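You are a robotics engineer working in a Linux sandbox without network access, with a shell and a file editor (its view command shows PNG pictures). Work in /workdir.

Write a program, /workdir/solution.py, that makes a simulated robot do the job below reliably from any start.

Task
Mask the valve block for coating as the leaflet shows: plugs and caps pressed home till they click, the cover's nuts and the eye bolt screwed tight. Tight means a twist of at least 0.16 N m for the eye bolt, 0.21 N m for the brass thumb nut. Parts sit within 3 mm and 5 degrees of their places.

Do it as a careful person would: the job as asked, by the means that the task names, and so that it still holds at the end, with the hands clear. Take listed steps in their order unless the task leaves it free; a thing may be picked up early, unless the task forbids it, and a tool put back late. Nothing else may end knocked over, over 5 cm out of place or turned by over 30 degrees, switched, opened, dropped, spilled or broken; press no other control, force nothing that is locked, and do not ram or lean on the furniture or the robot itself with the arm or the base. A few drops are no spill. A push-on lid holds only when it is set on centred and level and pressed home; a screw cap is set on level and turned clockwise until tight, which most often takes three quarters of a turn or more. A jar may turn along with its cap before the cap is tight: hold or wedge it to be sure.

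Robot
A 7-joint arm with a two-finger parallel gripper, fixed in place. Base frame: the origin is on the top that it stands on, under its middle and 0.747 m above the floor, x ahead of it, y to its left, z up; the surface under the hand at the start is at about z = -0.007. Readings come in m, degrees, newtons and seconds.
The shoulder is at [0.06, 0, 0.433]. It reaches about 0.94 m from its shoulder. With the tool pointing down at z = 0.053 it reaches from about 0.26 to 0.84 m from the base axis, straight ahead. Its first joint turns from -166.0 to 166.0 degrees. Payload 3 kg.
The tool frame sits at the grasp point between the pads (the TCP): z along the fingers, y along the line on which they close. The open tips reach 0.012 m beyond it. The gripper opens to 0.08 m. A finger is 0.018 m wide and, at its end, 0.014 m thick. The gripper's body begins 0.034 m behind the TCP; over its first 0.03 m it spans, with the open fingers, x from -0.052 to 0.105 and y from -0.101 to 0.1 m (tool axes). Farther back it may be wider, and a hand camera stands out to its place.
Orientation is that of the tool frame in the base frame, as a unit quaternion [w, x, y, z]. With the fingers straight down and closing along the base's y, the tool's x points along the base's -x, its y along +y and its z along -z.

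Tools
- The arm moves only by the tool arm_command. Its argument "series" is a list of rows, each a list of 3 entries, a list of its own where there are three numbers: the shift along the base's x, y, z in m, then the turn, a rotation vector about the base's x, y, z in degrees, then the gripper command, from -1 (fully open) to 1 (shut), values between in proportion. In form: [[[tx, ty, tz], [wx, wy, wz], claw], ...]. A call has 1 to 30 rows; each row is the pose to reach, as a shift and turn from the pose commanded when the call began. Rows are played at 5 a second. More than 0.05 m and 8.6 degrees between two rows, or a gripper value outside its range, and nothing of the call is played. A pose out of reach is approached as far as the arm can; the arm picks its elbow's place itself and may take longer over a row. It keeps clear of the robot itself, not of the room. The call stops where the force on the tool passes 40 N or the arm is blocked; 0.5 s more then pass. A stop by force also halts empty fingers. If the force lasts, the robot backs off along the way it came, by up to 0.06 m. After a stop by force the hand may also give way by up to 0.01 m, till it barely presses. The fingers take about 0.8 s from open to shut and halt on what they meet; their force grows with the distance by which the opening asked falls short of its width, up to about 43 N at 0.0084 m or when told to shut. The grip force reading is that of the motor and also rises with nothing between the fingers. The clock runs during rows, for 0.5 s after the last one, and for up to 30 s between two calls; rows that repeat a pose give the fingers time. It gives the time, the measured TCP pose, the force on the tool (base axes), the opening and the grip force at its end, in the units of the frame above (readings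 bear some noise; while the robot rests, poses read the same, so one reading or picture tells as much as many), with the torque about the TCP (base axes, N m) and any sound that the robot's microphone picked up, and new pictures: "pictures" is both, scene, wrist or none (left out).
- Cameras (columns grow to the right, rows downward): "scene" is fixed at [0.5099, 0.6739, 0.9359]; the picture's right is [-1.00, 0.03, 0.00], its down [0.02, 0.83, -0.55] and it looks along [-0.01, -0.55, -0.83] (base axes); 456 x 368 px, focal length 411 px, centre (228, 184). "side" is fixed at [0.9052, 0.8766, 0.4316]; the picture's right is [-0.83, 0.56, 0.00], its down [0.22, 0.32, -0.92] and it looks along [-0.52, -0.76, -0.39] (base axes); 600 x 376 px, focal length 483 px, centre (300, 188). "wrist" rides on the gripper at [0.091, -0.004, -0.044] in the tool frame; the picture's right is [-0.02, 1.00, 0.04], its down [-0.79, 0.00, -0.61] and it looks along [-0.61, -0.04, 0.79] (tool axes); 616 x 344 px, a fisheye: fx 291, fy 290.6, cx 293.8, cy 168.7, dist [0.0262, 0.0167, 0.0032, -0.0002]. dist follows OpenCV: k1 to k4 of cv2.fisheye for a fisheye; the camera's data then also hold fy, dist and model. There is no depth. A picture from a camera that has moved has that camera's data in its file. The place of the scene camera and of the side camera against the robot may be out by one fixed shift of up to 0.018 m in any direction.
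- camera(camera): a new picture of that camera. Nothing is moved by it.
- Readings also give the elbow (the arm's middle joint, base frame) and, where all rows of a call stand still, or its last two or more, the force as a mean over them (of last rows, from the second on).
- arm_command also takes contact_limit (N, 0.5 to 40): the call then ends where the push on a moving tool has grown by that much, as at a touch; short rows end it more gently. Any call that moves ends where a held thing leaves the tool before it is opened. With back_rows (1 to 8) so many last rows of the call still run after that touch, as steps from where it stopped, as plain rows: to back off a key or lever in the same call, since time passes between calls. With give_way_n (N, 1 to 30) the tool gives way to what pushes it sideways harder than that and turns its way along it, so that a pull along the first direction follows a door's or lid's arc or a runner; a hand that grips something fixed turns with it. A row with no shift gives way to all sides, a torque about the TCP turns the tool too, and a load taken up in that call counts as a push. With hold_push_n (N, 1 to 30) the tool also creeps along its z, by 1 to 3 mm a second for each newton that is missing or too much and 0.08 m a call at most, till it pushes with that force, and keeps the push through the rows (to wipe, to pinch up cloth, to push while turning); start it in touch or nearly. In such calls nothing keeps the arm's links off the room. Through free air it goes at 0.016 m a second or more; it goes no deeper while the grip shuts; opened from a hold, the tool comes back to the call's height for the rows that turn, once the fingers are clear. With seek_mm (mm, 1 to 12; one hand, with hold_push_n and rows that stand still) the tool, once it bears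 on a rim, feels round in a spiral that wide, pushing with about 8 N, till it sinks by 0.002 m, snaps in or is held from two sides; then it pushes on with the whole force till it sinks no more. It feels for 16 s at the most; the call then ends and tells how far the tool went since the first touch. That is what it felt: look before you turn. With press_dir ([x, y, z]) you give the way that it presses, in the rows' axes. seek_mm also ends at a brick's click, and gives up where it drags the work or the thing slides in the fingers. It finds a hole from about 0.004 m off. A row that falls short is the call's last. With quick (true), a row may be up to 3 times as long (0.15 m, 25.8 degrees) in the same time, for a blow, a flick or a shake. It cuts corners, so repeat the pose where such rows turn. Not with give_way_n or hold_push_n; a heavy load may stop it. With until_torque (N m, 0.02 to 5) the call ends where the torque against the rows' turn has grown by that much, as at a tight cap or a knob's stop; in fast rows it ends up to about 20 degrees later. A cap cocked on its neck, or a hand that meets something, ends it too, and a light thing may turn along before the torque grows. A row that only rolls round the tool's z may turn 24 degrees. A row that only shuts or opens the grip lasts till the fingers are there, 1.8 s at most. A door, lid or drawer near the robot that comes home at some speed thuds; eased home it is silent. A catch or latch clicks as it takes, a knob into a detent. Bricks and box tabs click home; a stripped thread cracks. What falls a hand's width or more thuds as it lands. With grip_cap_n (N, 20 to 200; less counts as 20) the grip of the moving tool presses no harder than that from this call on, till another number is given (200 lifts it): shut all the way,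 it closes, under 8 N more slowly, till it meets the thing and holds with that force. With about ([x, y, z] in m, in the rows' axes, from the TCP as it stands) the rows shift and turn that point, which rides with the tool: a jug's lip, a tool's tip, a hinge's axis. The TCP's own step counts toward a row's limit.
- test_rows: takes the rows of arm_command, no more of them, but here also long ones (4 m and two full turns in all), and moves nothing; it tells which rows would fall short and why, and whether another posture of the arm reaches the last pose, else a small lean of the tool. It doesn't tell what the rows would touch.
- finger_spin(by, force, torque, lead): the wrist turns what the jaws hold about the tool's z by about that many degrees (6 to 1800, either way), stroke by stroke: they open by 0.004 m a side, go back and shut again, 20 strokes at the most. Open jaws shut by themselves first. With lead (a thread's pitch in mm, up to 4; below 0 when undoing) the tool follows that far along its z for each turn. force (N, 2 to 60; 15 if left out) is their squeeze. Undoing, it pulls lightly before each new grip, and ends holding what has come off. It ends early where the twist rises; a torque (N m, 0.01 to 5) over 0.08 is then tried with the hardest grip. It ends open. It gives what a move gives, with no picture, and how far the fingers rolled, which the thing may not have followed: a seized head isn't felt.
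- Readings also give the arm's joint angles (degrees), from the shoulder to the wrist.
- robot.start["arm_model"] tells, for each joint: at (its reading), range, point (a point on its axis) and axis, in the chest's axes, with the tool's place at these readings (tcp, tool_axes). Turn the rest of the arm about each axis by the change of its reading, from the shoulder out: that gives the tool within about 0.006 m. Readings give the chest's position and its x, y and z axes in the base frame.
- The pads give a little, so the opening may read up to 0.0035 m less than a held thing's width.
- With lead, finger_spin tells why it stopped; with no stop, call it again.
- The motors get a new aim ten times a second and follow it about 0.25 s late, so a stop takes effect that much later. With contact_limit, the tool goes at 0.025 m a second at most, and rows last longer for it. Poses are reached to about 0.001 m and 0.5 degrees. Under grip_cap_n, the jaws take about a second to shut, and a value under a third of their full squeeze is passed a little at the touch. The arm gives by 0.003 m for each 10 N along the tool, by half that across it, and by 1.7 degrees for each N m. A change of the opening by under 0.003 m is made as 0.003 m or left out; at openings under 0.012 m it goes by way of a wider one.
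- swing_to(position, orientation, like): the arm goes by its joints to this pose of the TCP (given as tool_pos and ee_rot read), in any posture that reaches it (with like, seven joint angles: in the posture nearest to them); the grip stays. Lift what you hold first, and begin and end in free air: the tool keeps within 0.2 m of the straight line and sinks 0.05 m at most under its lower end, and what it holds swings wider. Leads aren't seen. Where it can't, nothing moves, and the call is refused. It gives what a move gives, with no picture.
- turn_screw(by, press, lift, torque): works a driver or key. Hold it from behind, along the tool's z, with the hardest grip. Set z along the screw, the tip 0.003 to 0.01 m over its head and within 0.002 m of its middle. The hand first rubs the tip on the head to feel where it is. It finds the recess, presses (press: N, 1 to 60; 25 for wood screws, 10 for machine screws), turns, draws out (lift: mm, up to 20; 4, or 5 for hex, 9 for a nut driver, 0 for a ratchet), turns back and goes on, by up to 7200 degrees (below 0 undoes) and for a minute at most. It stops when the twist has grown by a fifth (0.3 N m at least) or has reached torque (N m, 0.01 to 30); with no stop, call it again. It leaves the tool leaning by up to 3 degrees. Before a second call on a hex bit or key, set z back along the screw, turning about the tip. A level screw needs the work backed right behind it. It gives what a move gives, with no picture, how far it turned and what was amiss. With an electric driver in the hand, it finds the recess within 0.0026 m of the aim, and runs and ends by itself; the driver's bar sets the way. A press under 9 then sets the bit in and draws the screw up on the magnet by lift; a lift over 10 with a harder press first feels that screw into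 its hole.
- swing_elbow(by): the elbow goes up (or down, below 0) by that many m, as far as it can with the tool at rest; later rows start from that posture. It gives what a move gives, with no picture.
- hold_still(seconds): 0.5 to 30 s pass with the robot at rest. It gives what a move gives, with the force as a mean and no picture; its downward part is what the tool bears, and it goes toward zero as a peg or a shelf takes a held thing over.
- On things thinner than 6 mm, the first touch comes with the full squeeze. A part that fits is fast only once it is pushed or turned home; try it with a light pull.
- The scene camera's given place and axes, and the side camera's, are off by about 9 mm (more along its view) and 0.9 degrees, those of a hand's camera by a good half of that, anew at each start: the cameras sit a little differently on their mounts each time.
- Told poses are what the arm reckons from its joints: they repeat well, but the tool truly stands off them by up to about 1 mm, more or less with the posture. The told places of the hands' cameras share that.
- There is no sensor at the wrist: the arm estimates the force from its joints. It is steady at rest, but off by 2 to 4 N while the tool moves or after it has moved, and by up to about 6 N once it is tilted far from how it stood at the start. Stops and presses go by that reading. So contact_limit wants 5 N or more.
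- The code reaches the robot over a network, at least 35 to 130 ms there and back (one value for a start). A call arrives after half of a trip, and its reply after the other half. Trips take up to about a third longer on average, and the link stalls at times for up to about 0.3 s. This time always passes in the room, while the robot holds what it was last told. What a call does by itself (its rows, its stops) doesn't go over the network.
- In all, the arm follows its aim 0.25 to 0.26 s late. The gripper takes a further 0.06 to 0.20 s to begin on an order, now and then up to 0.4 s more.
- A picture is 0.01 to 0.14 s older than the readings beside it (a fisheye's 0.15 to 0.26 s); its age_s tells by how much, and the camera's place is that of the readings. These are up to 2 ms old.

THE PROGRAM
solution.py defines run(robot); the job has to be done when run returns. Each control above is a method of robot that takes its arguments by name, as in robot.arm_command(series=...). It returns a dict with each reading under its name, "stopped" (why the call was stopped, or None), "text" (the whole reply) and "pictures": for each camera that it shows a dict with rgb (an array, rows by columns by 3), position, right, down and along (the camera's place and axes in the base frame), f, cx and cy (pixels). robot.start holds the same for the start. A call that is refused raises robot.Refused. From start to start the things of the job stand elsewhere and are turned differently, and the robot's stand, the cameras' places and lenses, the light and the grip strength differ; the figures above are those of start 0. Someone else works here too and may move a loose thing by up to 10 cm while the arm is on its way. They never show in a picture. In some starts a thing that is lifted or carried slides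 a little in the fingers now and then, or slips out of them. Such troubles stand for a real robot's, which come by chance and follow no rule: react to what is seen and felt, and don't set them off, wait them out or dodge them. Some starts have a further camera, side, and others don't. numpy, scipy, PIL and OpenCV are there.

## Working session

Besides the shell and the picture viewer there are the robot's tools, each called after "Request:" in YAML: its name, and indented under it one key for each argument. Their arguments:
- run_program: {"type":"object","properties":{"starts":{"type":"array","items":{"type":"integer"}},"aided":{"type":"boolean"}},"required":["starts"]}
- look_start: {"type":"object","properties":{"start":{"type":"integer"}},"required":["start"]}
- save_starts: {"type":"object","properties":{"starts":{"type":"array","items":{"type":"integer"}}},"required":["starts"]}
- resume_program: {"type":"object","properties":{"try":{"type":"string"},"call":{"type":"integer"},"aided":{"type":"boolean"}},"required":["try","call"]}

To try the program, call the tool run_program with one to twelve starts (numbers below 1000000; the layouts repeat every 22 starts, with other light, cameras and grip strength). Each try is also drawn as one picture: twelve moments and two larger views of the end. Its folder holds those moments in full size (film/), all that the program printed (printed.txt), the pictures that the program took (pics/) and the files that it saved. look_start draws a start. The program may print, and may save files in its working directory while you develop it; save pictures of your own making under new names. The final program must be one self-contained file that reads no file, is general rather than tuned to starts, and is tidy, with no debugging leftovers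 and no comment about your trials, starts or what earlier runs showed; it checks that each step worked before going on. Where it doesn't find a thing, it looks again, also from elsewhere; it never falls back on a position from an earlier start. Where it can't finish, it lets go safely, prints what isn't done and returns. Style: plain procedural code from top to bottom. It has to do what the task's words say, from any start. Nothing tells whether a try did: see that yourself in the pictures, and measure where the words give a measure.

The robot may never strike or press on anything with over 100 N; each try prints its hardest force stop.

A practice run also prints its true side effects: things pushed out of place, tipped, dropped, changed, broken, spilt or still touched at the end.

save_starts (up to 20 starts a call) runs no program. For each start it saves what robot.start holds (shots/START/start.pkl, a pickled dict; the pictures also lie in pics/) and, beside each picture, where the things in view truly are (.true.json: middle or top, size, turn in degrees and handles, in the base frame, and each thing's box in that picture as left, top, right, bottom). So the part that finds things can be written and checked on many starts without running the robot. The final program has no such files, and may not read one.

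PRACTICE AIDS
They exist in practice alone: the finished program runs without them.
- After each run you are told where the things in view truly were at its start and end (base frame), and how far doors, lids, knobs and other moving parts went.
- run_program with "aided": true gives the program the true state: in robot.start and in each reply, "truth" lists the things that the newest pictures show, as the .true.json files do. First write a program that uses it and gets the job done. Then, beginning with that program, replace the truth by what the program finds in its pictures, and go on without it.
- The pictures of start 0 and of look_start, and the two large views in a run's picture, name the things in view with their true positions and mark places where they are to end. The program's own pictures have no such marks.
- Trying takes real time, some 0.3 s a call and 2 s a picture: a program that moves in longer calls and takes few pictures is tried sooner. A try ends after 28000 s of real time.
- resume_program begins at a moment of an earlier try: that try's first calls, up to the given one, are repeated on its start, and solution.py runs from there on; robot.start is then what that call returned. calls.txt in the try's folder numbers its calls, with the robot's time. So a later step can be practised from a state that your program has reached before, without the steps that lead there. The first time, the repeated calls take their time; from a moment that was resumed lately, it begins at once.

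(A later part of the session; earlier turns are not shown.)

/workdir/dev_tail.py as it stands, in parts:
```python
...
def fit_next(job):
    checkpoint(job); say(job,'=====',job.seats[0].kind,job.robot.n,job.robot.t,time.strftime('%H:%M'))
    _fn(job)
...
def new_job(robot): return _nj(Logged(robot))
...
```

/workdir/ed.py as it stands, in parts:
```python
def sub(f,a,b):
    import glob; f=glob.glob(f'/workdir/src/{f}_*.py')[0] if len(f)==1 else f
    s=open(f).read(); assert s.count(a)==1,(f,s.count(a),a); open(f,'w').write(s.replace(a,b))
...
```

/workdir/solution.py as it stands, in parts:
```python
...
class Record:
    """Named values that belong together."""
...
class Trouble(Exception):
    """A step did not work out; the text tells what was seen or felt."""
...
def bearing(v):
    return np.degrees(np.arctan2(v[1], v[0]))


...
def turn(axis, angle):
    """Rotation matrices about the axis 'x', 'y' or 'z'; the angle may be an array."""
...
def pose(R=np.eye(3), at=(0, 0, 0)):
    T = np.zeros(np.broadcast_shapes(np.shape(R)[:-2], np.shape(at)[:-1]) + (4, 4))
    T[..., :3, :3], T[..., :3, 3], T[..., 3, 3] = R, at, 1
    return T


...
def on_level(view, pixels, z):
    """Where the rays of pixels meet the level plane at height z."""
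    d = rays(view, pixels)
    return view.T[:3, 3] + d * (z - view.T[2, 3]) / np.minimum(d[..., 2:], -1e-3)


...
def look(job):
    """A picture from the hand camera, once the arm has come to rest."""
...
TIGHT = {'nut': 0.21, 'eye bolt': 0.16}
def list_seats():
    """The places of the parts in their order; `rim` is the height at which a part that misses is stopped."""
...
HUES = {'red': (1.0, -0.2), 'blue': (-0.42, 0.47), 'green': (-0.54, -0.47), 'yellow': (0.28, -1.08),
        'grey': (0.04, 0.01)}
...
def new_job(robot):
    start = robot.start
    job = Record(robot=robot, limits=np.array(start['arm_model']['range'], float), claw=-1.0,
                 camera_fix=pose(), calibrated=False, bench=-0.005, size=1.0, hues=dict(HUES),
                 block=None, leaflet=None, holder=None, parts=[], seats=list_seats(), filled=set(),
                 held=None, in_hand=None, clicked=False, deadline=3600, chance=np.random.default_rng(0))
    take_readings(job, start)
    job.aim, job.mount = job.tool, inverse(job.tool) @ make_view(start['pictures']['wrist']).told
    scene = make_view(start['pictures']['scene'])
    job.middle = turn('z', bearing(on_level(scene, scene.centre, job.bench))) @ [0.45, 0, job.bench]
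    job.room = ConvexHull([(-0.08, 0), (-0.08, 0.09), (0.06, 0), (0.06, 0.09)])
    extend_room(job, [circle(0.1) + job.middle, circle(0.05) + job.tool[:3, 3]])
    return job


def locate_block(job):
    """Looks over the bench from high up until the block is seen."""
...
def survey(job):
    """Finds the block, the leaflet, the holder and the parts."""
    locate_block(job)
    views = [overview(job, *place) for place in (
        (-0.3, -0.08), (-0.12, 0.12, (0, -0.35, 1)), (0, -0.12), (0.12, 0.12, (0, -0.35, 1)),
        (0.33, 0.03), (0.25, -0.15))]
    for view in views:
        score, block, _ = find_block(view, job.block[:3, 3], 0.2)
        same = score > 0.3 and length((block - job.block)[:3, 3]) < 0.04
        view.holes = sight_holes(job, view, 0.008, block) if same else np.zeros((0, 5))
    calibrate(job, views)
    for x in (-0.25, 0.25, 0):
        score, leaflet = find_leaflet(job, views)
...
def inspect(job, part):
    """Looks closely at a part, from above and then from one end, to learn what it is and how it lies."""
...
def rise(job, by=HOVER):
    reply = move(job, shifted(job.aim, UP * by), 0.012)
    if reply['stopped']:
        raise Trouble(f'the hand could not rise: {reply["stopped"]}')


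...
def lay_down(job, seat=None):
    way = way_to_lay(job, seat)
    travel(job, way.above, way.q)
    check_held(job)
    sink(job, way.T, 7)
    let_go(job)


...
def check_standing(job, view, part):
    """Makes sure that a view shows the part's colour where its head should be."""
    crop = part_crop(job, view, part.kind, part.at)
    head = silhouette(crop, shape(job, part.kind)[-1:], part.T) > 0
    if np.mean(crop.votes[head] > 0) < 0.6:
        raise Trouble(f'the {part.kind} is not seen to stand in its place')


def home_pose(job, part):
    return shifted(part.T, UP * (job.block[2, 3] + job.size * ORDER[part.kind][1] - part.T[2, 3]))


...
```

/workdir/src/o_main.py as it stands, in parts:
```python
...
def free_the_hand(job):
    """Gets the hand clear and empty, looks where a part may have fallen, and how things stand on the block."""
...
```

```bash
cd /workdir && cat src/m_*.py src/n_*.py src/o_*.py; cat dev_tail.py build.sh
```

```text
# ---------------------------------------------------------------- taking, laying and setting parts

def sink(job, T, limit, step=0.004):
    """Goes slowly to a pose, or till the tool touches something; gives the height left to go."""
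    move(job, T, step, contact_limit=limit)
    return job.tool[2, 3] - T[2, 3]


def rise(job, by=HOVER):
    reply = move(job, shifted(job.aim, UP * by), 0.012)
    if reply['stopped']:
        raise Trouble(f'the hand could not rise: {reply["stopped"]}')


def check_held(job):
    if job.opening < 0.004:
        raise Trouble(f'the {job.held.kind} is not between the fingers')


def grip(job, kind):
    if kind == 'cap':
        set_fingers(job, grip_width(job, kind) - 0.0035, 20)
    else:
        set_fingers(job, 0, 200 if kind in ('cover', 'nut') else 20)


def grip_lightly(job):
    """A soft cap goes onto its stud only while it is round, so it is gripped anew till it is barely squeezed."""
    width = grip_width(job, 'cap')
    for attempt in range(10):
        if attempt:
            set_fingers(job, width + 0.006)
        set_fingers(job, width - 0.0012 - 0.0002 * (attempt % 3))
        stay(job, 1)
        if job.squeeze > 1.5 and job.opening > width - 0.0017 - 0.0001 * attempt:
            return


def seen_again(job, view, part):
    """A part's pose as a view shows it now, if it still lies about as it did."""
    def placed(p):
        return pose(turn('z', p[2]), part.at + [p[0], p[1], 0]) @ shifted(part.T, -part.at)

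    shows_turn = part.kind == 'cover' or 20 < tilt_of(part.T) < 150
    score, p = refit(job, view, part.kind, placed, [0.001, 0.001, 3 * shows_turn])
    if length(p[:2]) > 0.006 or abs(p[2]) > 12 or not (score is None or is_good_fit(part.kind, score + 0.1)):
        update_parts(job, view)
        raise Trouble(f'the {part.kind} no longer lies as it did')
    refined = by_its_holes(job, view, part.kind, part.T) if part.kind == 'cover' else None
    return placed(p) if refined is None else refined


def pick(job, part, way, lightly=False):
    """Takes a part and lifts it, after a last look at it."""
    set_fingers(job, way.opening)
    travel(job, way.above, way.q)
    view, in_hand = look(job), inverse(way.T) @ part.T
    if part.seat:
        check_standing(job, view, part)
    T = way.T if part.seat else seen_again(job, view, part) @ inverse(in_hand)
    approach(job, T)
    job.held, job.rest_turn, part.seat = part, T[:3, :3], None
    job.in_hand = shifted(in_hand, to_local(job.tool, T[:3, 3]) * [1, 0, 1])
    if lightly:
        grip_lightly(job)
    else:
        grip(job, part.kind)
    rise(job)
    check_held(job)


def let_go(job, seat=None):
    """Opens the fingers, notes where the part is left, and lifts the hand clear."""
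    part, T = job.held, job.tool @ job.in_hand
    if seat:
        T[:3, 3] = seat_pose(job, seat)[:3, 3]
    set_fingers(job, job.opening + 0.009)
    job.held, part.seat, part.T, part.at = None, seat, T, middle_of(job, part.kind, T)
    rise(job)


def lay_down(job, seat=None):
    way = way_to_lay(job, seat)
    travel(job, way.above, way.q)
    check_held(job)
    sink(job, way.T, 7)
    let_go(job)


def take_for(job, part, seat):
    """Gets a part into the hand with a grip that suits its seat. On the way it may have to be
    turned over, or laid where the hand can take it so."""
    for _ in range(6):
        way = way_to_fit(job, part, seat)
        if way and not needs_turning(part.kind, part.T):
            return pick(job, part, way, lightly=part.kind == 'cap')
        pick(job, part, way or way_to_shift(job, part))
        if way:
            job.rest_turn = righted(job)
        lay_down(job, seat)
        inspect(job, part)
    raise Trouble(f'the {part.kind} will not lie so that it can be fitted')


def cap_slide(job):
    """How far the held cap has slid up in the fingers, by its outline in the hand camera's picture."""
    T, slides = job.tool @ job.in_hand, np.arange(-0.006, 0.0145, 0.0005)
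    crop = part_crop(job, look(job), 'cap', middle_of(job, 'cap', T))
    masks = [silhouette(crop, shape(job, 'cap'), shifted(T, UP * by)) > 0 for by in slides]
    best = np.argmax([outline_match(crop, mask) + crop.votes[mask].sum() / mask.sum() for mask in masks])
    if crop.votes[masks[best]].sum() <= 0:
        raise Trouble('the cap is not to be seen between the fingers')
    return slides[best]


def slip_over_stud(job, T, depth):
    """Lowers a cap over its stud. Its grip is too light to feel a miss, which shows as a slide instead."""
    slide = cap_slide(job)
    approach(job, shifted(T, UP * (depth + 0.004 - slide)))
    move(job, shifted(T, UP * (depth - 0.009 - slide)), 0.002)
    if cap_slide(job) - slide > max(0.6 * (T[2, 3] + depth - slide - job.tool[2, 3]), 0.002):
        raise Trouble('the cap does not go onto its stud')
    move(job, shifted(T, UP * 0.003), 0.003)


def feel_into_seat(job, T, depth):
    """Lowers the held part into its seat, and feels around for it if the part bears on the rim."""
    enough = min(0.6 * depth, 0.004)
    approach(job, shifted(T, UP * (depth + 0.008)))
    if sink(job, T, 8, 0.002) > enough:
        stay(job, 5, hold_push_n=8, seek_mm=4, press_dir=[0, 0, -1])
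        if sink(job, shifted(job.aim, UP * (T - job.aim)[2, 3]), 8, 0.002) > enough:
            raise Trouble(f'the {job.held.kind} does not go into its place')


def set_in(job, seat):
    """Carries the held part to its seat, lowers it in and lets go."""
    way = way_to_seat(job, job.held, seat, job.in_hand)
    if way is None:
        raise Trouble(f'the {seat.kind} cannot be brought to its place in this grip')
    travel(job, way.above, way.q)
    check_held(job)
    depth = job.size * (seat.rim - seat.at[2])
    job.clicked = False
    if seat.kind == 'cap':
        slip_over_stud(job, way.T, depth)
    else:
        feel_into_seat(job, way.T, depth)
    let_go(job, seat)


# ---------------------------------------------------------------- pressing and screwing home

THREAD_PITCH = 0.00125


def check_standing(job, view, part):
    """Makes sure that a view shows the part's colour where its head should be."""
    crop = part_crop(job, view, part.kind, part.at)
    head = silhouette(crop, shape(job, part.kind)[-1:], part.T) > 0
    if np.mean(crop.votes[head] > 0) < 0.6:
        raise Trouble(f'the {part.kind} is not seen to stand in its place')


def home_pose(job, part):
    return shifted(part.T, UP * (job.block[2, 3] + job.size * ORDER[part.kind][1] - part.T[2, 3]))


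def press_home(job, part):
    """Presses on a plug or cap with the shut fingers, harder each time, till it clicks."""
    top = to_base(home_pose(job, part), UP * height_of(job, part.kind))
    heading, pitch = (v.ravel() for v in np.meshgrid(np.arange(0, 360, 15.0), [0, -15, 15, -30]))
    R = tool_turn(heading, pitch)
    tips = np.c_[0.009 * np.sign(pitch), 0 * pitch, 0 * pitch + TIP]
    way = first(from_overhead(job, part, pose(R, top - np.einsum('nij,nj->ni', R, tips)), 0, np.abs(pitch) / 5))
    if way is None:
        raise Trouble(f'the hand cannot get over the {part.kind}')
    travel(job, way.above, way.q)
    set_fingers(job, 0)
    check_standing(job, look(job), part)
    for force in (20, 28, 35):
        if job.clicked:
            break
        approach(job, shifted(way.T, UP * 0.005))
        sink(job, shifted(way.T, -UP * 0.01), force, 0.001)
        rise(job)
    if not job.clicked:
        raise Trouble(f'the {part.kind} does not click home')


def roll(job, way, angle, sinking, **options):
    """Rolls the upright tool clockwise by an angle; gives the reason if it was stopped."""
    start, count = bearing(job.aim[:, 0]), int(abs(angle) / 23) + 1
    rows = [[[0, 0, float(-share * sinking)], [0, 0, float(-share * angle)], job.claw]
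            for share in np.arange(1, count + 1) / count]
    aim = pose(turn('z', -angle) @ job.aim[:3, :3], job.aim[:3, 3] - UP * sinking)
    stopped = call(job, 'arm_command', aim, series=rows, **options)['stopped']
    way.rolled += angle / 2 + wrapped(start - bearing(job.aim[:, 0]) - angle / 2)
    return stopped


def room_to_roll(job, part, way, sense):
    """How far the things around let the open hand roll from a grip, clockwise (1) or back (-1)."""
    solids = obstacles(job, part)
    for angle in range(5, 365, 5):
        if hand_clearance(job, way.T @ pose(turn('z', sense * angle)), way.opening, solids) < 0.004:
            return angle - 5
    return np.inf


def free_roll(job, way, q, sense):
    """How much farther the hand can roll in a posture, clockwise (1) or back (-1)."""
    return max(min(way.room[sense] - sense * way.rolled, abs(job.limits[6, max(sense, 0)] - q[6]) - 15), 0)


def way_to_screw(job, part):
    """The upright grip on a nut or the eye bolt that allows the longest strokes."""
    is_nut, home = part.kind == 'nut', home_pose(job, part)
    spins = range(0, 360, 20) if is_nut else (90, 270)
    grips = [shifted(home @ grasp(job, part.kind, 0, spin), UP * (0.002 if is_nut else 0.015)) for spin in spins]
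    ways = list(islice(from_overhead(job, part, grips, grip_width(job, part.kind) + 0.009), 6))
    for way in ways:
        way.rolled, way.room = 0, {sense: room_to_roll(job, part, way, sense) for sense in (1, -1)}
        way.sweep = sum(free_roll(job, way, way.q, sense) for sense in (1, -1))
    way = max(ways, key=lambda other: min(other.sweep, 230) - other.cost, default=None)
    if way is None or way.sweep < (40 if is_nut else 125):
        raise Trouble(f'the hand has no room to turn the {part.kind}')
    return way


def wind_back(job, part, way, needed):
    """Centres the open hand and, if it cannot roll on by the angle needed, rolls it back.
    For the eye bolt it goes back by half a turn, so that the fingers meet the ring's faces again."""
    centred = way.T @ pose(turn('z', way.rolled))
    if not np.allclose(job.aim[:2], centred[:2], atol=1e-5):
        move(job, centred, 0.004)
    if free_roll(job, way, job.q, 1) < needed:
        back = min(free_roll(job, way, job.q, -1), 300 if part.kind == 'nut' else 180)
        if roll(job, way, -back, (job.aim - way.T)[2, 3]):
            raise Trouble(f'the hand met something beside the {part.kind}')


def wind(job, part, way, angle):
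    """Turns a part clockwise by an angle, stroke by stroke; tells whether a high twist ended that early."""
    force, twist = (200, 0.6) if part.kind == 'nut' else (20, 0.35)
    goal = part.turned + angle
    while part.turned < goal - 5:
        wind_back(job, part, way, way.sweep / 2 if part.kind == 'nut' else 10)
        start, ahead = way.rolled, min(free_roll(job, way, job.q, 1), max(goal - part.turned, 45))
        set_fingers(job, 0, force)
        if job.opening < 0.004 or ahead < 5:
            raise Trouble(f'the fingers get no hold to turn the {part.kind}')
        stopped = roll(job, way, ahead, THREAD_PITCH * ahead / 360, until_torque=twist)
        set_fingers(job, way.opening)
        part.turned += way.rolled - start
        part.T = part.T @ pose(turn('z', start - way.rolled))
        if stopped:
            return 'torque' in stopped
    return False


def bears_twist(job, part, way):
    """Whether a nut withstands the twist at which it counts as tight."""
    wind_back(job, part, way, 35)
    start = bearing(job.aim[:, 0])
    reply = call(job, 'finger_spin', by=35, force=60, torque=TIGHT[part.kind], lead=1000 * THREAD_PITCH)
    job.aim = job.tool
    way.rolled += wrapped(start - bearing(job.aim[:, 0]))
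    return 'torque' in str(reply['stopped'])


def tighten_nut(job, part, way):
    """Runs a nut down till it has twice borne the twist. Brisk strokes, in which the fingers slip
    over it, draw it tighter than that."""
    wind(job, part, way, 5.7 * 360 - part.turned)
    proofs = 0
    for _ in range(14):
        wind(job, part, way, 120)
        if proofs == 2:
            return True
        proofs += bears_twist(job, part, way)
    return False


def tighten_eye_bolt(job, part, way):
    """Turns the eye bolt till a twist well over the one asked for has stopped it twice in a row."""
    return any(wind(job, part, way, 4 * 360) and wind(job, part, way, 60) for _ in range(5))


def screw_home(job, part):
    way = way_to_screw(job, part)
    travel(job, way.above, way.q)
    set_fingers(job, way.opening)
    if part.kind == 'nut':
        check_standing(job, look(job), part)
    approach(job, way.T)
    tight = tighten_nut(job, part, way) if part.kind == 'nut' else tighten_eye_bolt(job, part, way)
    rise(job)
    if not tight:
        raise Trouble(f'the {part.kind} does not come tight')
    if part.turned < 4 * 360:
        raise Trouble(f'the {part.kind} binds before it is down')


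# ---------------------------------------------------------------- the job

def difficulty(job, part, seat):
    return min([cost for _, cost in fitting_grasps(job, part, part.T, seat)], default=np.inf)


def bring_to_seat(job, part):
    """Sets a part into the open seat that is hardest to get at, if need be by way of the easiest."""
    seats = [seat for seat in job.seats if seat.kind == part.kind]
    costs = [difficulty(job, part, seat) for seat in seats]
    stages = [seats[np.argmax(costs)]]
    if min(costs) < max(costs) == np.inf:
        stages = [seats[np.argmin(costs)]] + (stages if tilt_of(part.T) > 20 else [])
    for seat in stages:
        take_for(job, part, seat)
        set_in(job, seat)
    part.failures = part.turned = 0


def fasten(job, part):
    if part.kind in TIGHT:
        screw_home(job, part)
    elif part.kind != 'cover':
        press_home(job, part)
    part.T = home_pose(job, part)
    job.filled.add(part.seat.hole)
    job.seats.remove(part.seat)


def free_the_hand(job):
    """Gets the hand clear and empty, looks where a part may have fallen, and how things stand on the block."""
    carried, (x, y, _) = job.held, to_local(job.block, job.tool[:3, 3])
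    for _ in range(3):
        try:
            rise(job, max(job.block[2, 3] + 0.07 - job.tool[2, 3], 0.002))
            if job.held and job.opening < 0.004:
                job.parts.remove(job.held)
                job.held = None
            if job.held:
                lay_down(job)
            if carried:
                update_parts(job, overview(job, x, y, UP, 0.3))
            return check_block(job)
        except Trouble as trouble:
            print(f'While freeing the hand: {trouble}.')
            job.failed_postures.append(job.q)
            carried = None
    raise Trouble('the hand cannot be freed')


def fit_next(job):
    """Fits one more part, of the kind that is next in the order."""
    kind = job.seats[0].kind
    for _ in range(10):
        part = find_part(job, kind)
        try:
            if not part.seat or (part.failures > 1 and not part.turned):
                bring_to_seat(job, part)
            return fasten(job, part)
        except Trouble as trouble:
            print(f'Trying again, since {trouble}.')
            part.failures += 1
            job.failed_postures.append(job.q)
            free_the_hand(job)
    raise Trouble(f'no try with a {kind} has worked')


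def run(robot):
    job = new_job(robot)
    try:
        survey(job)
        while job.seats:
            fit_next(job)
            free_the_hand(job)
    except (Trouble, TimeUp) as trouble:
        print(f'Stopped, since {trouble}. Not fitted: {", ".join(seat.kind for seat in job.seats)}.')
    job.deadline = job.time + 120
    rise(job, 0.08)

# ---- dev harness
import pickle,time,copy,sys,os
np.set_printoptions(precision=4,suppress=True,linewidth=200)
class Logged:
    def __init__(s,robot,n=0):
        s.r=robot; s.start=robot.start; s.Refused=robot.Refused; s.n=n; s.f=open('log.txt','w',buffering=1); s.last=None; s.t=0
    def __getattr__(s,name):
        def f(**a):
            b={k:v for k,v in a.items() if k not in('series','position','orientation','like')}
            if 'series' in a: b['rows']=(len(a['series']),np.round(np.array(a['series'][-1][0])*1000,1).tolist(),round(float(length(a['series'][-1][1])),1),round(a['series'][-1][2],2))
            try: r=getattr(s.r,name)(**a)
            except s.Refused as e:
                print('REFUSED',name,b,e,file=s.f); raise
            assert s.t<4500 and s.n<6000
            s.n+=1; s.last=r; s.t=r.get('time_s',s.t)
            if name=='camera': return r
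            extra=[l for l in r['text'].split('\n') if l.split(':')[0] not in('time_s','tool_pos','ee_rot','wrist_force','mean force','wrist_torque','opening','gripper_force','joint angles','elbow','chest position','chest axes',"joints allow a turn about the tool's z of")]
            if name=='hold_still' and not extra: return r
            if 'like' in a: b=dict(q=np.round(r['joint angles']).astype(int).tolist(),dq=int(np.abs(np.array(a['like'])-r['joint angles']).max()),err=round(1000*float(length(np.array(a['position'])-r['tool_pos'])),1))
            print(s.n,r['time_s'],name[:5],b,r['tool_pos'],'F',r['wrist_force'],'M',r['wrist_torque'][2],'o',r['opening'],r['gripper_force'],*extra,file=s.f)
            return r
        return f
def say(job,*a): print('   #',*a,file=job.robot.f)
def checkpoint(job,**more):
    r=job.robot; job.robot=None
    pickle.dump((job,more),open(f'ck_{r.n}.pkl','wb')); job.robot=r; say(job,'checkpoint',r.n)
class Unp(pickle.Unpickler):
    def find_class(s,m,n): return Record if n in('Record','SimpleNamespace') else super().find_class(m,n)
import types
Record.__reduce__=lambda s:(types.SimpleNamespace,(),vars(s))
def restore(robot,path):
    job,more=Unp(open('/workdir/runs/'+path,'rb')).load(); job.robot=Logged(robot,int(path.split('_')[-1][:-4])); take_readings(job,robot.start); job.deadline=job.time+900; return job,more
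def true_near(job,at):
    r=job.robot.camera(camera='wrist'); T=r.get('truth') or []
    T=T['things'] if isinstance(T,dict) else T
    if T:
        t=min((t for t in T if t['size'][0]<.11),key=lambda t:length(np.array(t['centre'])-at)); say(job,'TRUE',t['name'],t['centre'],'tilt',t.get('tilt'),'yaw',t.get('yaw'),'blk',(to_local(job.block,t['centre'])*1000).round(1)); return t
def spy(name,show):
    f=globals()[name]
    def g(job,*a,**k):
        try: r=f(job,*a,**k)
        except Trouble as e:
            if not getattr(e,'said',0): say(job,'TROUBLE in',name,e); e.said=1
            raise
        t=show(job,r,*a)
        if t is not None: say(job,name,*t)
        return r
    globals()[name]=g
R3=lambda v:np.round(v,3).tolist()
spy('likeliest',lambda j,r,v,*a:(len(v),r[2],round(r[0],2),'tilt',round(tilt_of(r[1])),R3(middle_of(j,r[2],r[1]))))
spy('mouth_darkness',lambda j,r,v,T,e:(round(r,2),'angle',round(angle_between(to_local(T,v.T[:3,3]),UP)),'call',j.robot.n))
spy('refit',lambda j,r,*a:(r[0] and round(r[0],2),np.round(r[1]*[1000,1000,1],1)))
for n in ('search',): spy(n,lambda j,r,*a:())
spy('set_in',lambda j,r,*a:(r,))
def slim(v): return dict(vars(v),rgb=np.uint8(v.rgb),log=None,free=v.free>.5)
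spy('by_its_holes',lambda j,r,v,k,T:(r is not None and ((r-T)[:2,3]*1000).round(1),))
for n in ('press_home','screw_home','bring_to_seat','free_the_hand','check_standing','find_part'): spy(n,lambda j,r,*a:None)
def truth_of(job,at):
    T=job.robot.last.get('truth') or []
    T=T['things'] if isinstance(T,dict) else T
    T=[t for t in T if t['size'][0]<.11]
    return min(T,key=lambda t:length(np.array(t['centre'])-at)) if T else None
def load_err(job):
    e=middle_of(job,job.held.kind,job.tool@job.in_hand); t=truth_of(job,e)
    return ('err',((t['centre']-e)@turn('z',bearing(job.tool[:,0]))*1000).round(1),t['tilt']) if t else ()
spy('cap_slide',lambda j,r:(round(r*1000,1),*load_err(j),j.opening,j.squeeze,'call',j.robot.n))
_fn=fit_next
def fit_next(job):
    checkpoint(job); say(job,'=====',job.seats[0].kind,job.robot.n,job.robot.t,time.strftime('%H:%M'))
    _fn(job)
_nj=new_job
def new_job(robot): return _nj(Logged(robot))
def blk_d(j,r):
    if r is None: return (None,)
    D=inverse(j.block)@r; return ((D[:2,3]*1000).round(2),round(bearing(D[:,0]),2))

spy('block_by_holes',lambda j,r,v,g,s:(len(sight_holes(j,v,s,g)[0]),*blk_d(j,r)))
for n in ('inspect','pick','lay_down'): spy(n,lambda j,r,*a:None)
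spy('wind',lambda j,r,p,w,a:(round(p.turned),'sweep',round(w.sweep),'stop') if r else None)
spy('bears_twist',lambda j,r,p,w:(round(p.turned),r))
spy('way_to_shift',lambda j,r,*a:())
spy('righted',lambda j,r:(round(angle_between(r@j.in_hand[:3,2],UP)),round(np.degrees(np.arcsin(-r[2,0])))))
#!/bin/bash
# usage: build.sh files...   -> solution.py
cd /workdir; cat "$@" > solution.py
```

```bash
cd /workdir && cat t7.py P.sh devlib.py ed.py S.sh Q.sh V.py; nproc; free -g
```

```text
# offline planning test
from devlib import *
B=pickle.load(open('blocks.pkl','rb'))
LIM=np.array([[-164,164],[-99,99],[-164,164],[6,174],[-164,164],[-33,179],[-209,119.]])
def mkjob(s,seed=0):
    rng=np.random.default_rng(seed*100+s)
    j=Record(**vars(B[s])); j.bench=j.block[2,3]-j.size*BLOCK[2]; j.limits=LIM; j.held=None; j.chance=rng; j.opening=.03; j.parts=[]; j.failed_postures=[]; j.seats=list_seats()
    j.middle=to_base(j.block,(0,-.08,0)); j.q=np.array([bearing(j.middle),5,0,142,0,33,0.])
    for t in truth(s):
        k=NAMES.get(t['name'][:3])
        if k:
            T=resting_pose(j,k,*t['centre'][:2],t['yaw'] if k=='cover' and seed==0 else rng.uniform(0,360),KINDS[k].tilts[0],j.bench)
            j.parts.append(Record(kind=k,at=middle_of(j,k,T),T=T,seat=None))
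    j.room=ConvexHull([(-0.08, 0), (-0.08, 0.09), (0.06, 0), (0.06, 0.09)])
    extend_room(j, to_base(j.block, circle(1) * [0.22, 0.2, 0] + [0, -0.08, 0]))
    known=np.vstack([p.at for p in j.parts]+[box_skin(block_body(j),1)]); j.worktop=ConvexHull(known[:,:2]); extend_room(j,known)
    return j
def go(j,w):
    r=route(j,w.q); S=obstacles(j); c=[round(1000*clearance(j,q,S)) for q in (j.q,w.q)]; j.q=w.q; return "" if r else f"!ROUTE{c}"
def plan(j):
    out=[]
    for seat in j.seats:
        ps=[p for p in j.parts if p.kind==seat.kind and not p.seat]
        if not ps: out.append('-'); continue
        p=ps[0]; o=seat.kind[:2]
        if not fitting_grasps(j,p,p.T,seat): o+='!SEAT'
        for k in range(4):
            w=way_to_fit(j,p,seat)
            if (w and not needs_turning(p.kind,p.T)) or 'SEAT' in o: break
            turning=bool(w)
            try: w=w or way_to_shift(j,p)
            except Trouble: o+=f'!SHIFT{p.at.round(2)}'; break
            j.opening=w.opening; o+=go(j,w)
            sk=abs(w.T[:3,1]@p.T[:3,1 if p.kind=='cover' else 2])
            o+='T' if turning else 's' if sk<.2 else f'R{np.degrees(np.arcsin(min(sk,1))):.0f}'
            j.held=p; j.in_hand=inverse(w.T)@p.T; j.rest_turn=righted(j) if turning else w.T[:3,:3]; j.opening-=.008
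            try: w=way_to_lay(j,seat)
            except Trouble: o+='!LAY'; w=None; break
            o+=go(j,w); p.T=w.T@j.in_hand; a=middle_of(j,p.kind,p.T)
            if turning and tilt_of(p.T)>8: o+=str(round(tilt_of(p.T)))
            p.T=resting_pose(j,p.kind,a[0],a[1],bearing(p.T[:,0]),0 if tilt_of(p.T)<20 else KINDS[p.kind].tilts[0],j.bench); p.at=middle_of(j,p.kind,p.T); j.held=None; w=None
        if w:
            j.opening=w.opening; o+=go(j,w); j.held=p; j.in_hand=inverse(w.T)@p.T; j.opening=grip_width(j,p.kind)
            w=way_to_seat(j,p,seat,j.in_hand)
            o+=go(j,w) if w else '!PLACE'
        else: o+='!'
        j.held=None; p.seat=seat; p.T=w.T@j.in_hand if w else seat_pose(j,seat)
        if p.kind in TIGHT:
            try: o+=str(round(way_to_screw(j,p).sweep))
            except Trouble: o+='!SCREW'
        out.append(o)
    return ' '.join(out)
if __name__=='__main__':
  for s in eval(sys.argv[1]):
    j=mkjob(s,int(sys.argv[2])); t0=time.time()
    print(s,f'r{length(j.block[:2,3]):.2f}',plan(j),round(time.time()-t0),flush=True)
export OMP_NUM_THREADS=1 OPENBLAS_NUM_THREADS=1; (python3 t7.py "range(0,11)" $1 > /tmp/a.txt 2>&1 & python3 t7.py "range(11,22)" $1 > /tmp/b.txt 2>&1; wait); cat /tmp/a.txt /tmp/b.txt
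import glob,pickle,sys,time,os,json
import numpy as np, cv2
from sheet import sheet
from truthlib import truth
np.set_printoptions(precision=4,suppress=True,linewidth=200)
_src=''.join(open(f).read() for f in sorted(glob.glob('/workdir/src/*.py')))
open('/tmp/allsrc.py','w').write(_src)
exec(compile(_src,'/tmp/allsrc.py','exec'))
def rpose(r): return pose(Rotation.from_quat(r['ee_rot'],scalar_first=True).as_matrix(),r['tool_pos'])
def lookout(s):
    st,log=pickle.load(open(glob.glob(f'/workdir/runs/00[5-7]_start{s}/log.pkl')[0],'rb'))
    vs=[]
    for r,p in log:
        v=make_view(p); blank_hand(v,inverse(rpose(r))@v.told,.08,25); vs.append(v)
    return vs
def show(log): return np.clip(np.exp(log)-8,0,255).astype(np.uint8)[...,::-1].copy()
def gray(a,lo,hi): return cv2.cvtColor(np.clip((a-lo)/(hi-lo)*255,0,255).astype(np.uint8),cv2.COLOR_GRAY2BGR)
def pic(f):
    p=json.load(open(f.replace('.png','.json'))); p['rgb']=cv2.imread(f)[...,::-1]
    for k in('position','right','down','along','dist'):
        if k in p:p[k]=np.array(p[k])
    return make_view(p)
def drawbox(im,v,b,col=(0,255,0)):
    import itertools
    C=np.array(list(itertools.product((-1,1),repeat=3)))
    for a in C:
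        for c in C:
            if (a!=c).sum()==1:
                P=to_base(b.T,np.linspace(a,c,8)*b.half); cv2.polylines(im,[np.round(project(v,P)*8).astype(np.int32)],False,col,1,cv2.LINE_AA,3)
def bgr(v): return np.clip(v.rgb,0,255).astype(np.uint8)[...,::-1].copy()
def fat(d):
    v=Record(**d); v.rgb=v.rgb.astype(np.float32); v.log=np.log(cv2.GaussianBlur(v.rgb,(0,0),.6)+8); v.free=v.free.astype(np.float32); return v
def loadrun(d):
    job,views,close=pickle.load(open(d+'/log.pkl','rb'))
    return job,[fat(v) for v in views],[(p,fat(a),fat(b)) for p,a,b in close]
def overlay(j,v,kind,T,at,votes=True):
    c=part_crop(j,v,kind,at); im=bgr(c); im=np.uint8(np.clip(im*min(2.,110/(np.median(im.max(-1))+1)),0,255))
    if votes: cv2.drawContours(im,cv2.findContours(np.uint8(c.votes>0),1,1)[0],-1,(255,0,255),1)
    if T is not None:
        cv2.drawContours(im,cv2.findContours(silhouette(c,shape(j,kind),T),1,1)[0],-1,(255,255,255),1)
        cv2.circle(im,tuple(project(c,T[:3,3]).astype(int).tolist()),2,(0,255,255),-1)
    return im
NAMES={'red':'red','blu':'blue','gre':'green','yel':'cap','bra':'nut','eye':'eye bolt','fla':'cover'}
def text(im,t,y=14): cv2.putText(im,t,(3,y),0,.45,(255,255,255),1); return im
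class Unp(pickle.Unpickler):
    def find_class(s,m,n): return Record if n in('Record','SimpleNamespace') else super().find_class(m,n)
def ck(p): return Unp(open('/workdir/runs/'+p,'rb')).load()
def job_at(run,call):
    ns=sorted(int(f.split('_')[-1][:-4]) for f in glob.glob(f'/workdir/runs/{run}/ck_*.pkl'))
    n=max([n for n in ns if n<=call] or ns[:1]); return ck(f'{run}/ck_{n}.pkl')[0]
def view_at(run,call,j=None,opening=.03):
    """first picture taken at or after this call"""
    calls=[int(l.split()[0].rstrip(':.')) for l in open(f'/workdir/runs/{run}/calls.txt') if 'camera' in l]
    fs=sorted((f for f in glob.glob(f'/workdir/runs/{run}/pics/*_wrist.png') if not os.path.basename(f).startswith('000')),key=lambda f:int(os.path.basename(f).split('_')[0]))
    assert len(fs)==len(calls),(len(fs),len(calls))
    k=next(i for i,c in enumerate(calls) if c>=call); v=pic(fs[k]); v.call=calls[k]
    if j: v.T=v.told@j.camera_fix; blank_hand(v,j.mount@j.camera_fix,opening,5)
    return v
def tile(ims,n,out='v/a.png',scale=1):
    ims=[cv2.resize(i,None,fx=scale,fy=scale,interpolation=cv2.INTER_AREA) for i in ims]
    while len(ims)%n: ims.append(ims[0]*0)
    cv2.imwrite('/workdir/'+out,np.vstack([np.hstack(ims[i:i+n]) for i in range(0,len(ims),n)]))
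def sub(f,a,b):
    import glob; f=glob.glob(f'/workdir/src/{f}_*.py')[0] if len(f)==1 else f
    s=open(f).read(); assert s.count(a)==1,(f,s.count(a),a); open(f,'w').write(s.replace(a,b))
def redef(f,name,new):
    import glob,re; f=glob.glob(f'/workdir/src/{f}_*.py')[0] if len(f)==1 else f
    s=open(f).read(); a=s.index(f'def {name}('); b=s.index('\n\n\n',a)+3
    open(f,'w').write(s[:a]+(new.strip('\n')+'\n\n\n' if new.strip() else '')+s[b:])
#!/bin/bash
# S.sh run : per-start summary of parts and troubles
for d in /workdir/runs/$1_start*; do echo; echo == $(basename $d); grep -n "=====\|TROUBLE\|# search" $d/log.txt | sed 's/: *# / /; s/; the commanded.*//; s/TROUBLE in //' | cut -c1-110 | awk '/=====/{printf "%s ",$3":"$(NF-2); next}{k=$0; sub(/^[0-9]+/,"",k); if(k!=last) printf "\n  L%s | ",$0; else printf "+"; last=k}'; done; echo
#!/bin/bash
# Q.sh run from to [width]: compact slice of log.txt by line numbers
sed -n "$2,$3p" /workdir/runs/$1/log.txt | grep -v " hold_" | sed "s/stops so far: [0-9]*, the hardest at [0-9]* N//; s/'//g; s/grip_cap_n/g/; s/contact_limit/cl/; s/until_torque/ut/; s/rows: //; s/arm_c //; s/the force on the tool changed by as much.*/touch/; s/; the commanded.*//; s/, / /g; s/\b0\.\([0-9]\)/.\1/g; s/^ *# /# /" | cut -c1-${4:-150}
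# V.py run:call ...  -> v/a.png
from devlib import *
ims=[]
for a in sys.argv[1:]:
    if ':' in a: run,a=a.split(':')
    v=view_at(run,int(a)); ims.append(text(bgr(v),f'{run} {v.call}'))
tile(ims,min(len(ims),2 if len(ims)<5 else 3),scale=1 if len(ims)<5 else .75)
2
               total        used        free      shared  buff/cache   available
Mem:               3           0           3           0           0           3
Swap:              0           0           0
```

View /workdir/start0/pics/000_scene.png

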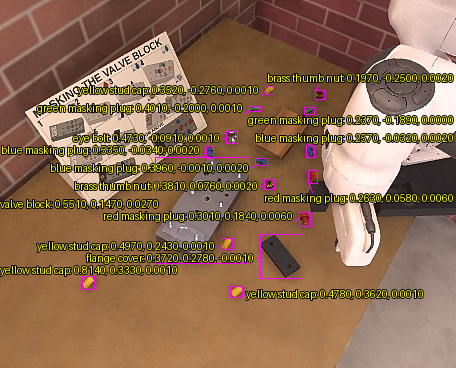

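```bash
cd /workdir && cat > e_.py <<'EOF'
from ed import *
sub('n',"way.opening, solids) < 0.004:","way.opening, solids) < 0.0025:")
sub('n',"""    if np.mean(crop.votes[head] > 0) < 0.6:
""","""    if np.mean(crop.votes[head] > 0) < 0.6:
        part.seat = None
""")
sub('n',"""        if job.opening < 0.004 or ahead < 5:
            raise Trouble(f'the fingers get no hold to turn the {part.kind}')
""","""        if job.opening < 0.004:
            part.seat = None
        if part.seat is None or ahead < 5:
            raise Trouble(f'the fingers get no hold to turn the {part.kind}')
""")
sub('n',"""    if part.kind == 'nut':
        check_standing(job, look(job), part)
""","""    if part.kind == 'nut' and not part.turned:
        check_standing(job, look(job), part)
""")
sub('l',"""            try:
                inspect(job, part)
            except Trouble:
""","""            try:
                if not (part.seat and kind in TIGHT):
                    inspect(job, part)
            except Trouble:
""")
sub('j',"""    \"\"\"Finds the block, the leaflet, the holder and the parts.\"\"\"
    locate_block(job)
""","""    \"\"\"Finds the block, the leaflet, the holder and the parts.\"\"\"
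    vars(job).update(camera_fix=pose(), calibrated=False, bench=-0.005, block=None, leaflet=None, holder=None, parts=[])
    locate_block(job)
""")
sub('j',"""    job = Record(robot=robot, limits=np.array(start['arm_model']['range'], float), claw=-1.0,
                 camera_fix=pose(), calibrated=False, bench=-0.005, size=1.0, hues=dict(HUES),
                 block=None, leaflet=None, holder=None, parts=[], seats=list_seats(), filled=set(), failed_postures=[],
                 held=None, in_hand=None, clicked=False, deadline=3600, chance=np.random.default_rng(0))
""","""    job = Record(robot=robot, limits=np.array(start['arm_model']['range'], float), claw=-1.0,
                 hues=dict(HUES), seats=list_seats(), filled=set(), failed_postures=[],
                 held=None, in_hand=None, clicked=False, deadline=3600, chance=np.random.default_rng(0))
""")
sub('j',"turn('z', bearing(on_level(scene, scene.centre, job.bench))) @ [0.45, 0, job.bench]","turn('z', bearing(on_level(scene, scene.centre, 0))) @ [0.45, 0, 0]")
s=open('src/o_main.py').read()
s=s[:s.index('def run(robot)')]+'''def do_the_job(job):
    try:
        survey(job)
    except Trouble as trouble:
        print(f'Looking over the bench again, since {trouble}.')
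        job.failed_postures.append(job.q)
        survey(job)
    fit_next(job)
    while job.seats:
        free_the_hand(job)
        fit_next(job)


def run(robot):
    job = new_job(robot)
    try:
        do_the_job(job)
    except (Trouble, TimeUp) as trouble:
        print(f'Stopped, since {trouble}. Not fitted: {", ".join(seat.kind for seat in job.seats)}.')
    job.deadline = np.inf
    try:
        if job.held:
            lay_down(job)
        rise(job)
    except Trouble as trouble:
        print(f'The hand stays where it is, since {trouble}.')
'''
open('src/o_main.py','w').write(s)
sub('t7.py',"        out.append(o)\n","        p.T=home_pose(j,p); out.append(o)\n")
EOF
python3 e_.py && ./build.sh src/*.py dev_tail.py && python3 -c "import ast;ast.parse(open('solution.py').read())" && (nohup bash P.sh 2 > /tmp/P2.txt 2>&1 &)
```

```text
(no output)
```

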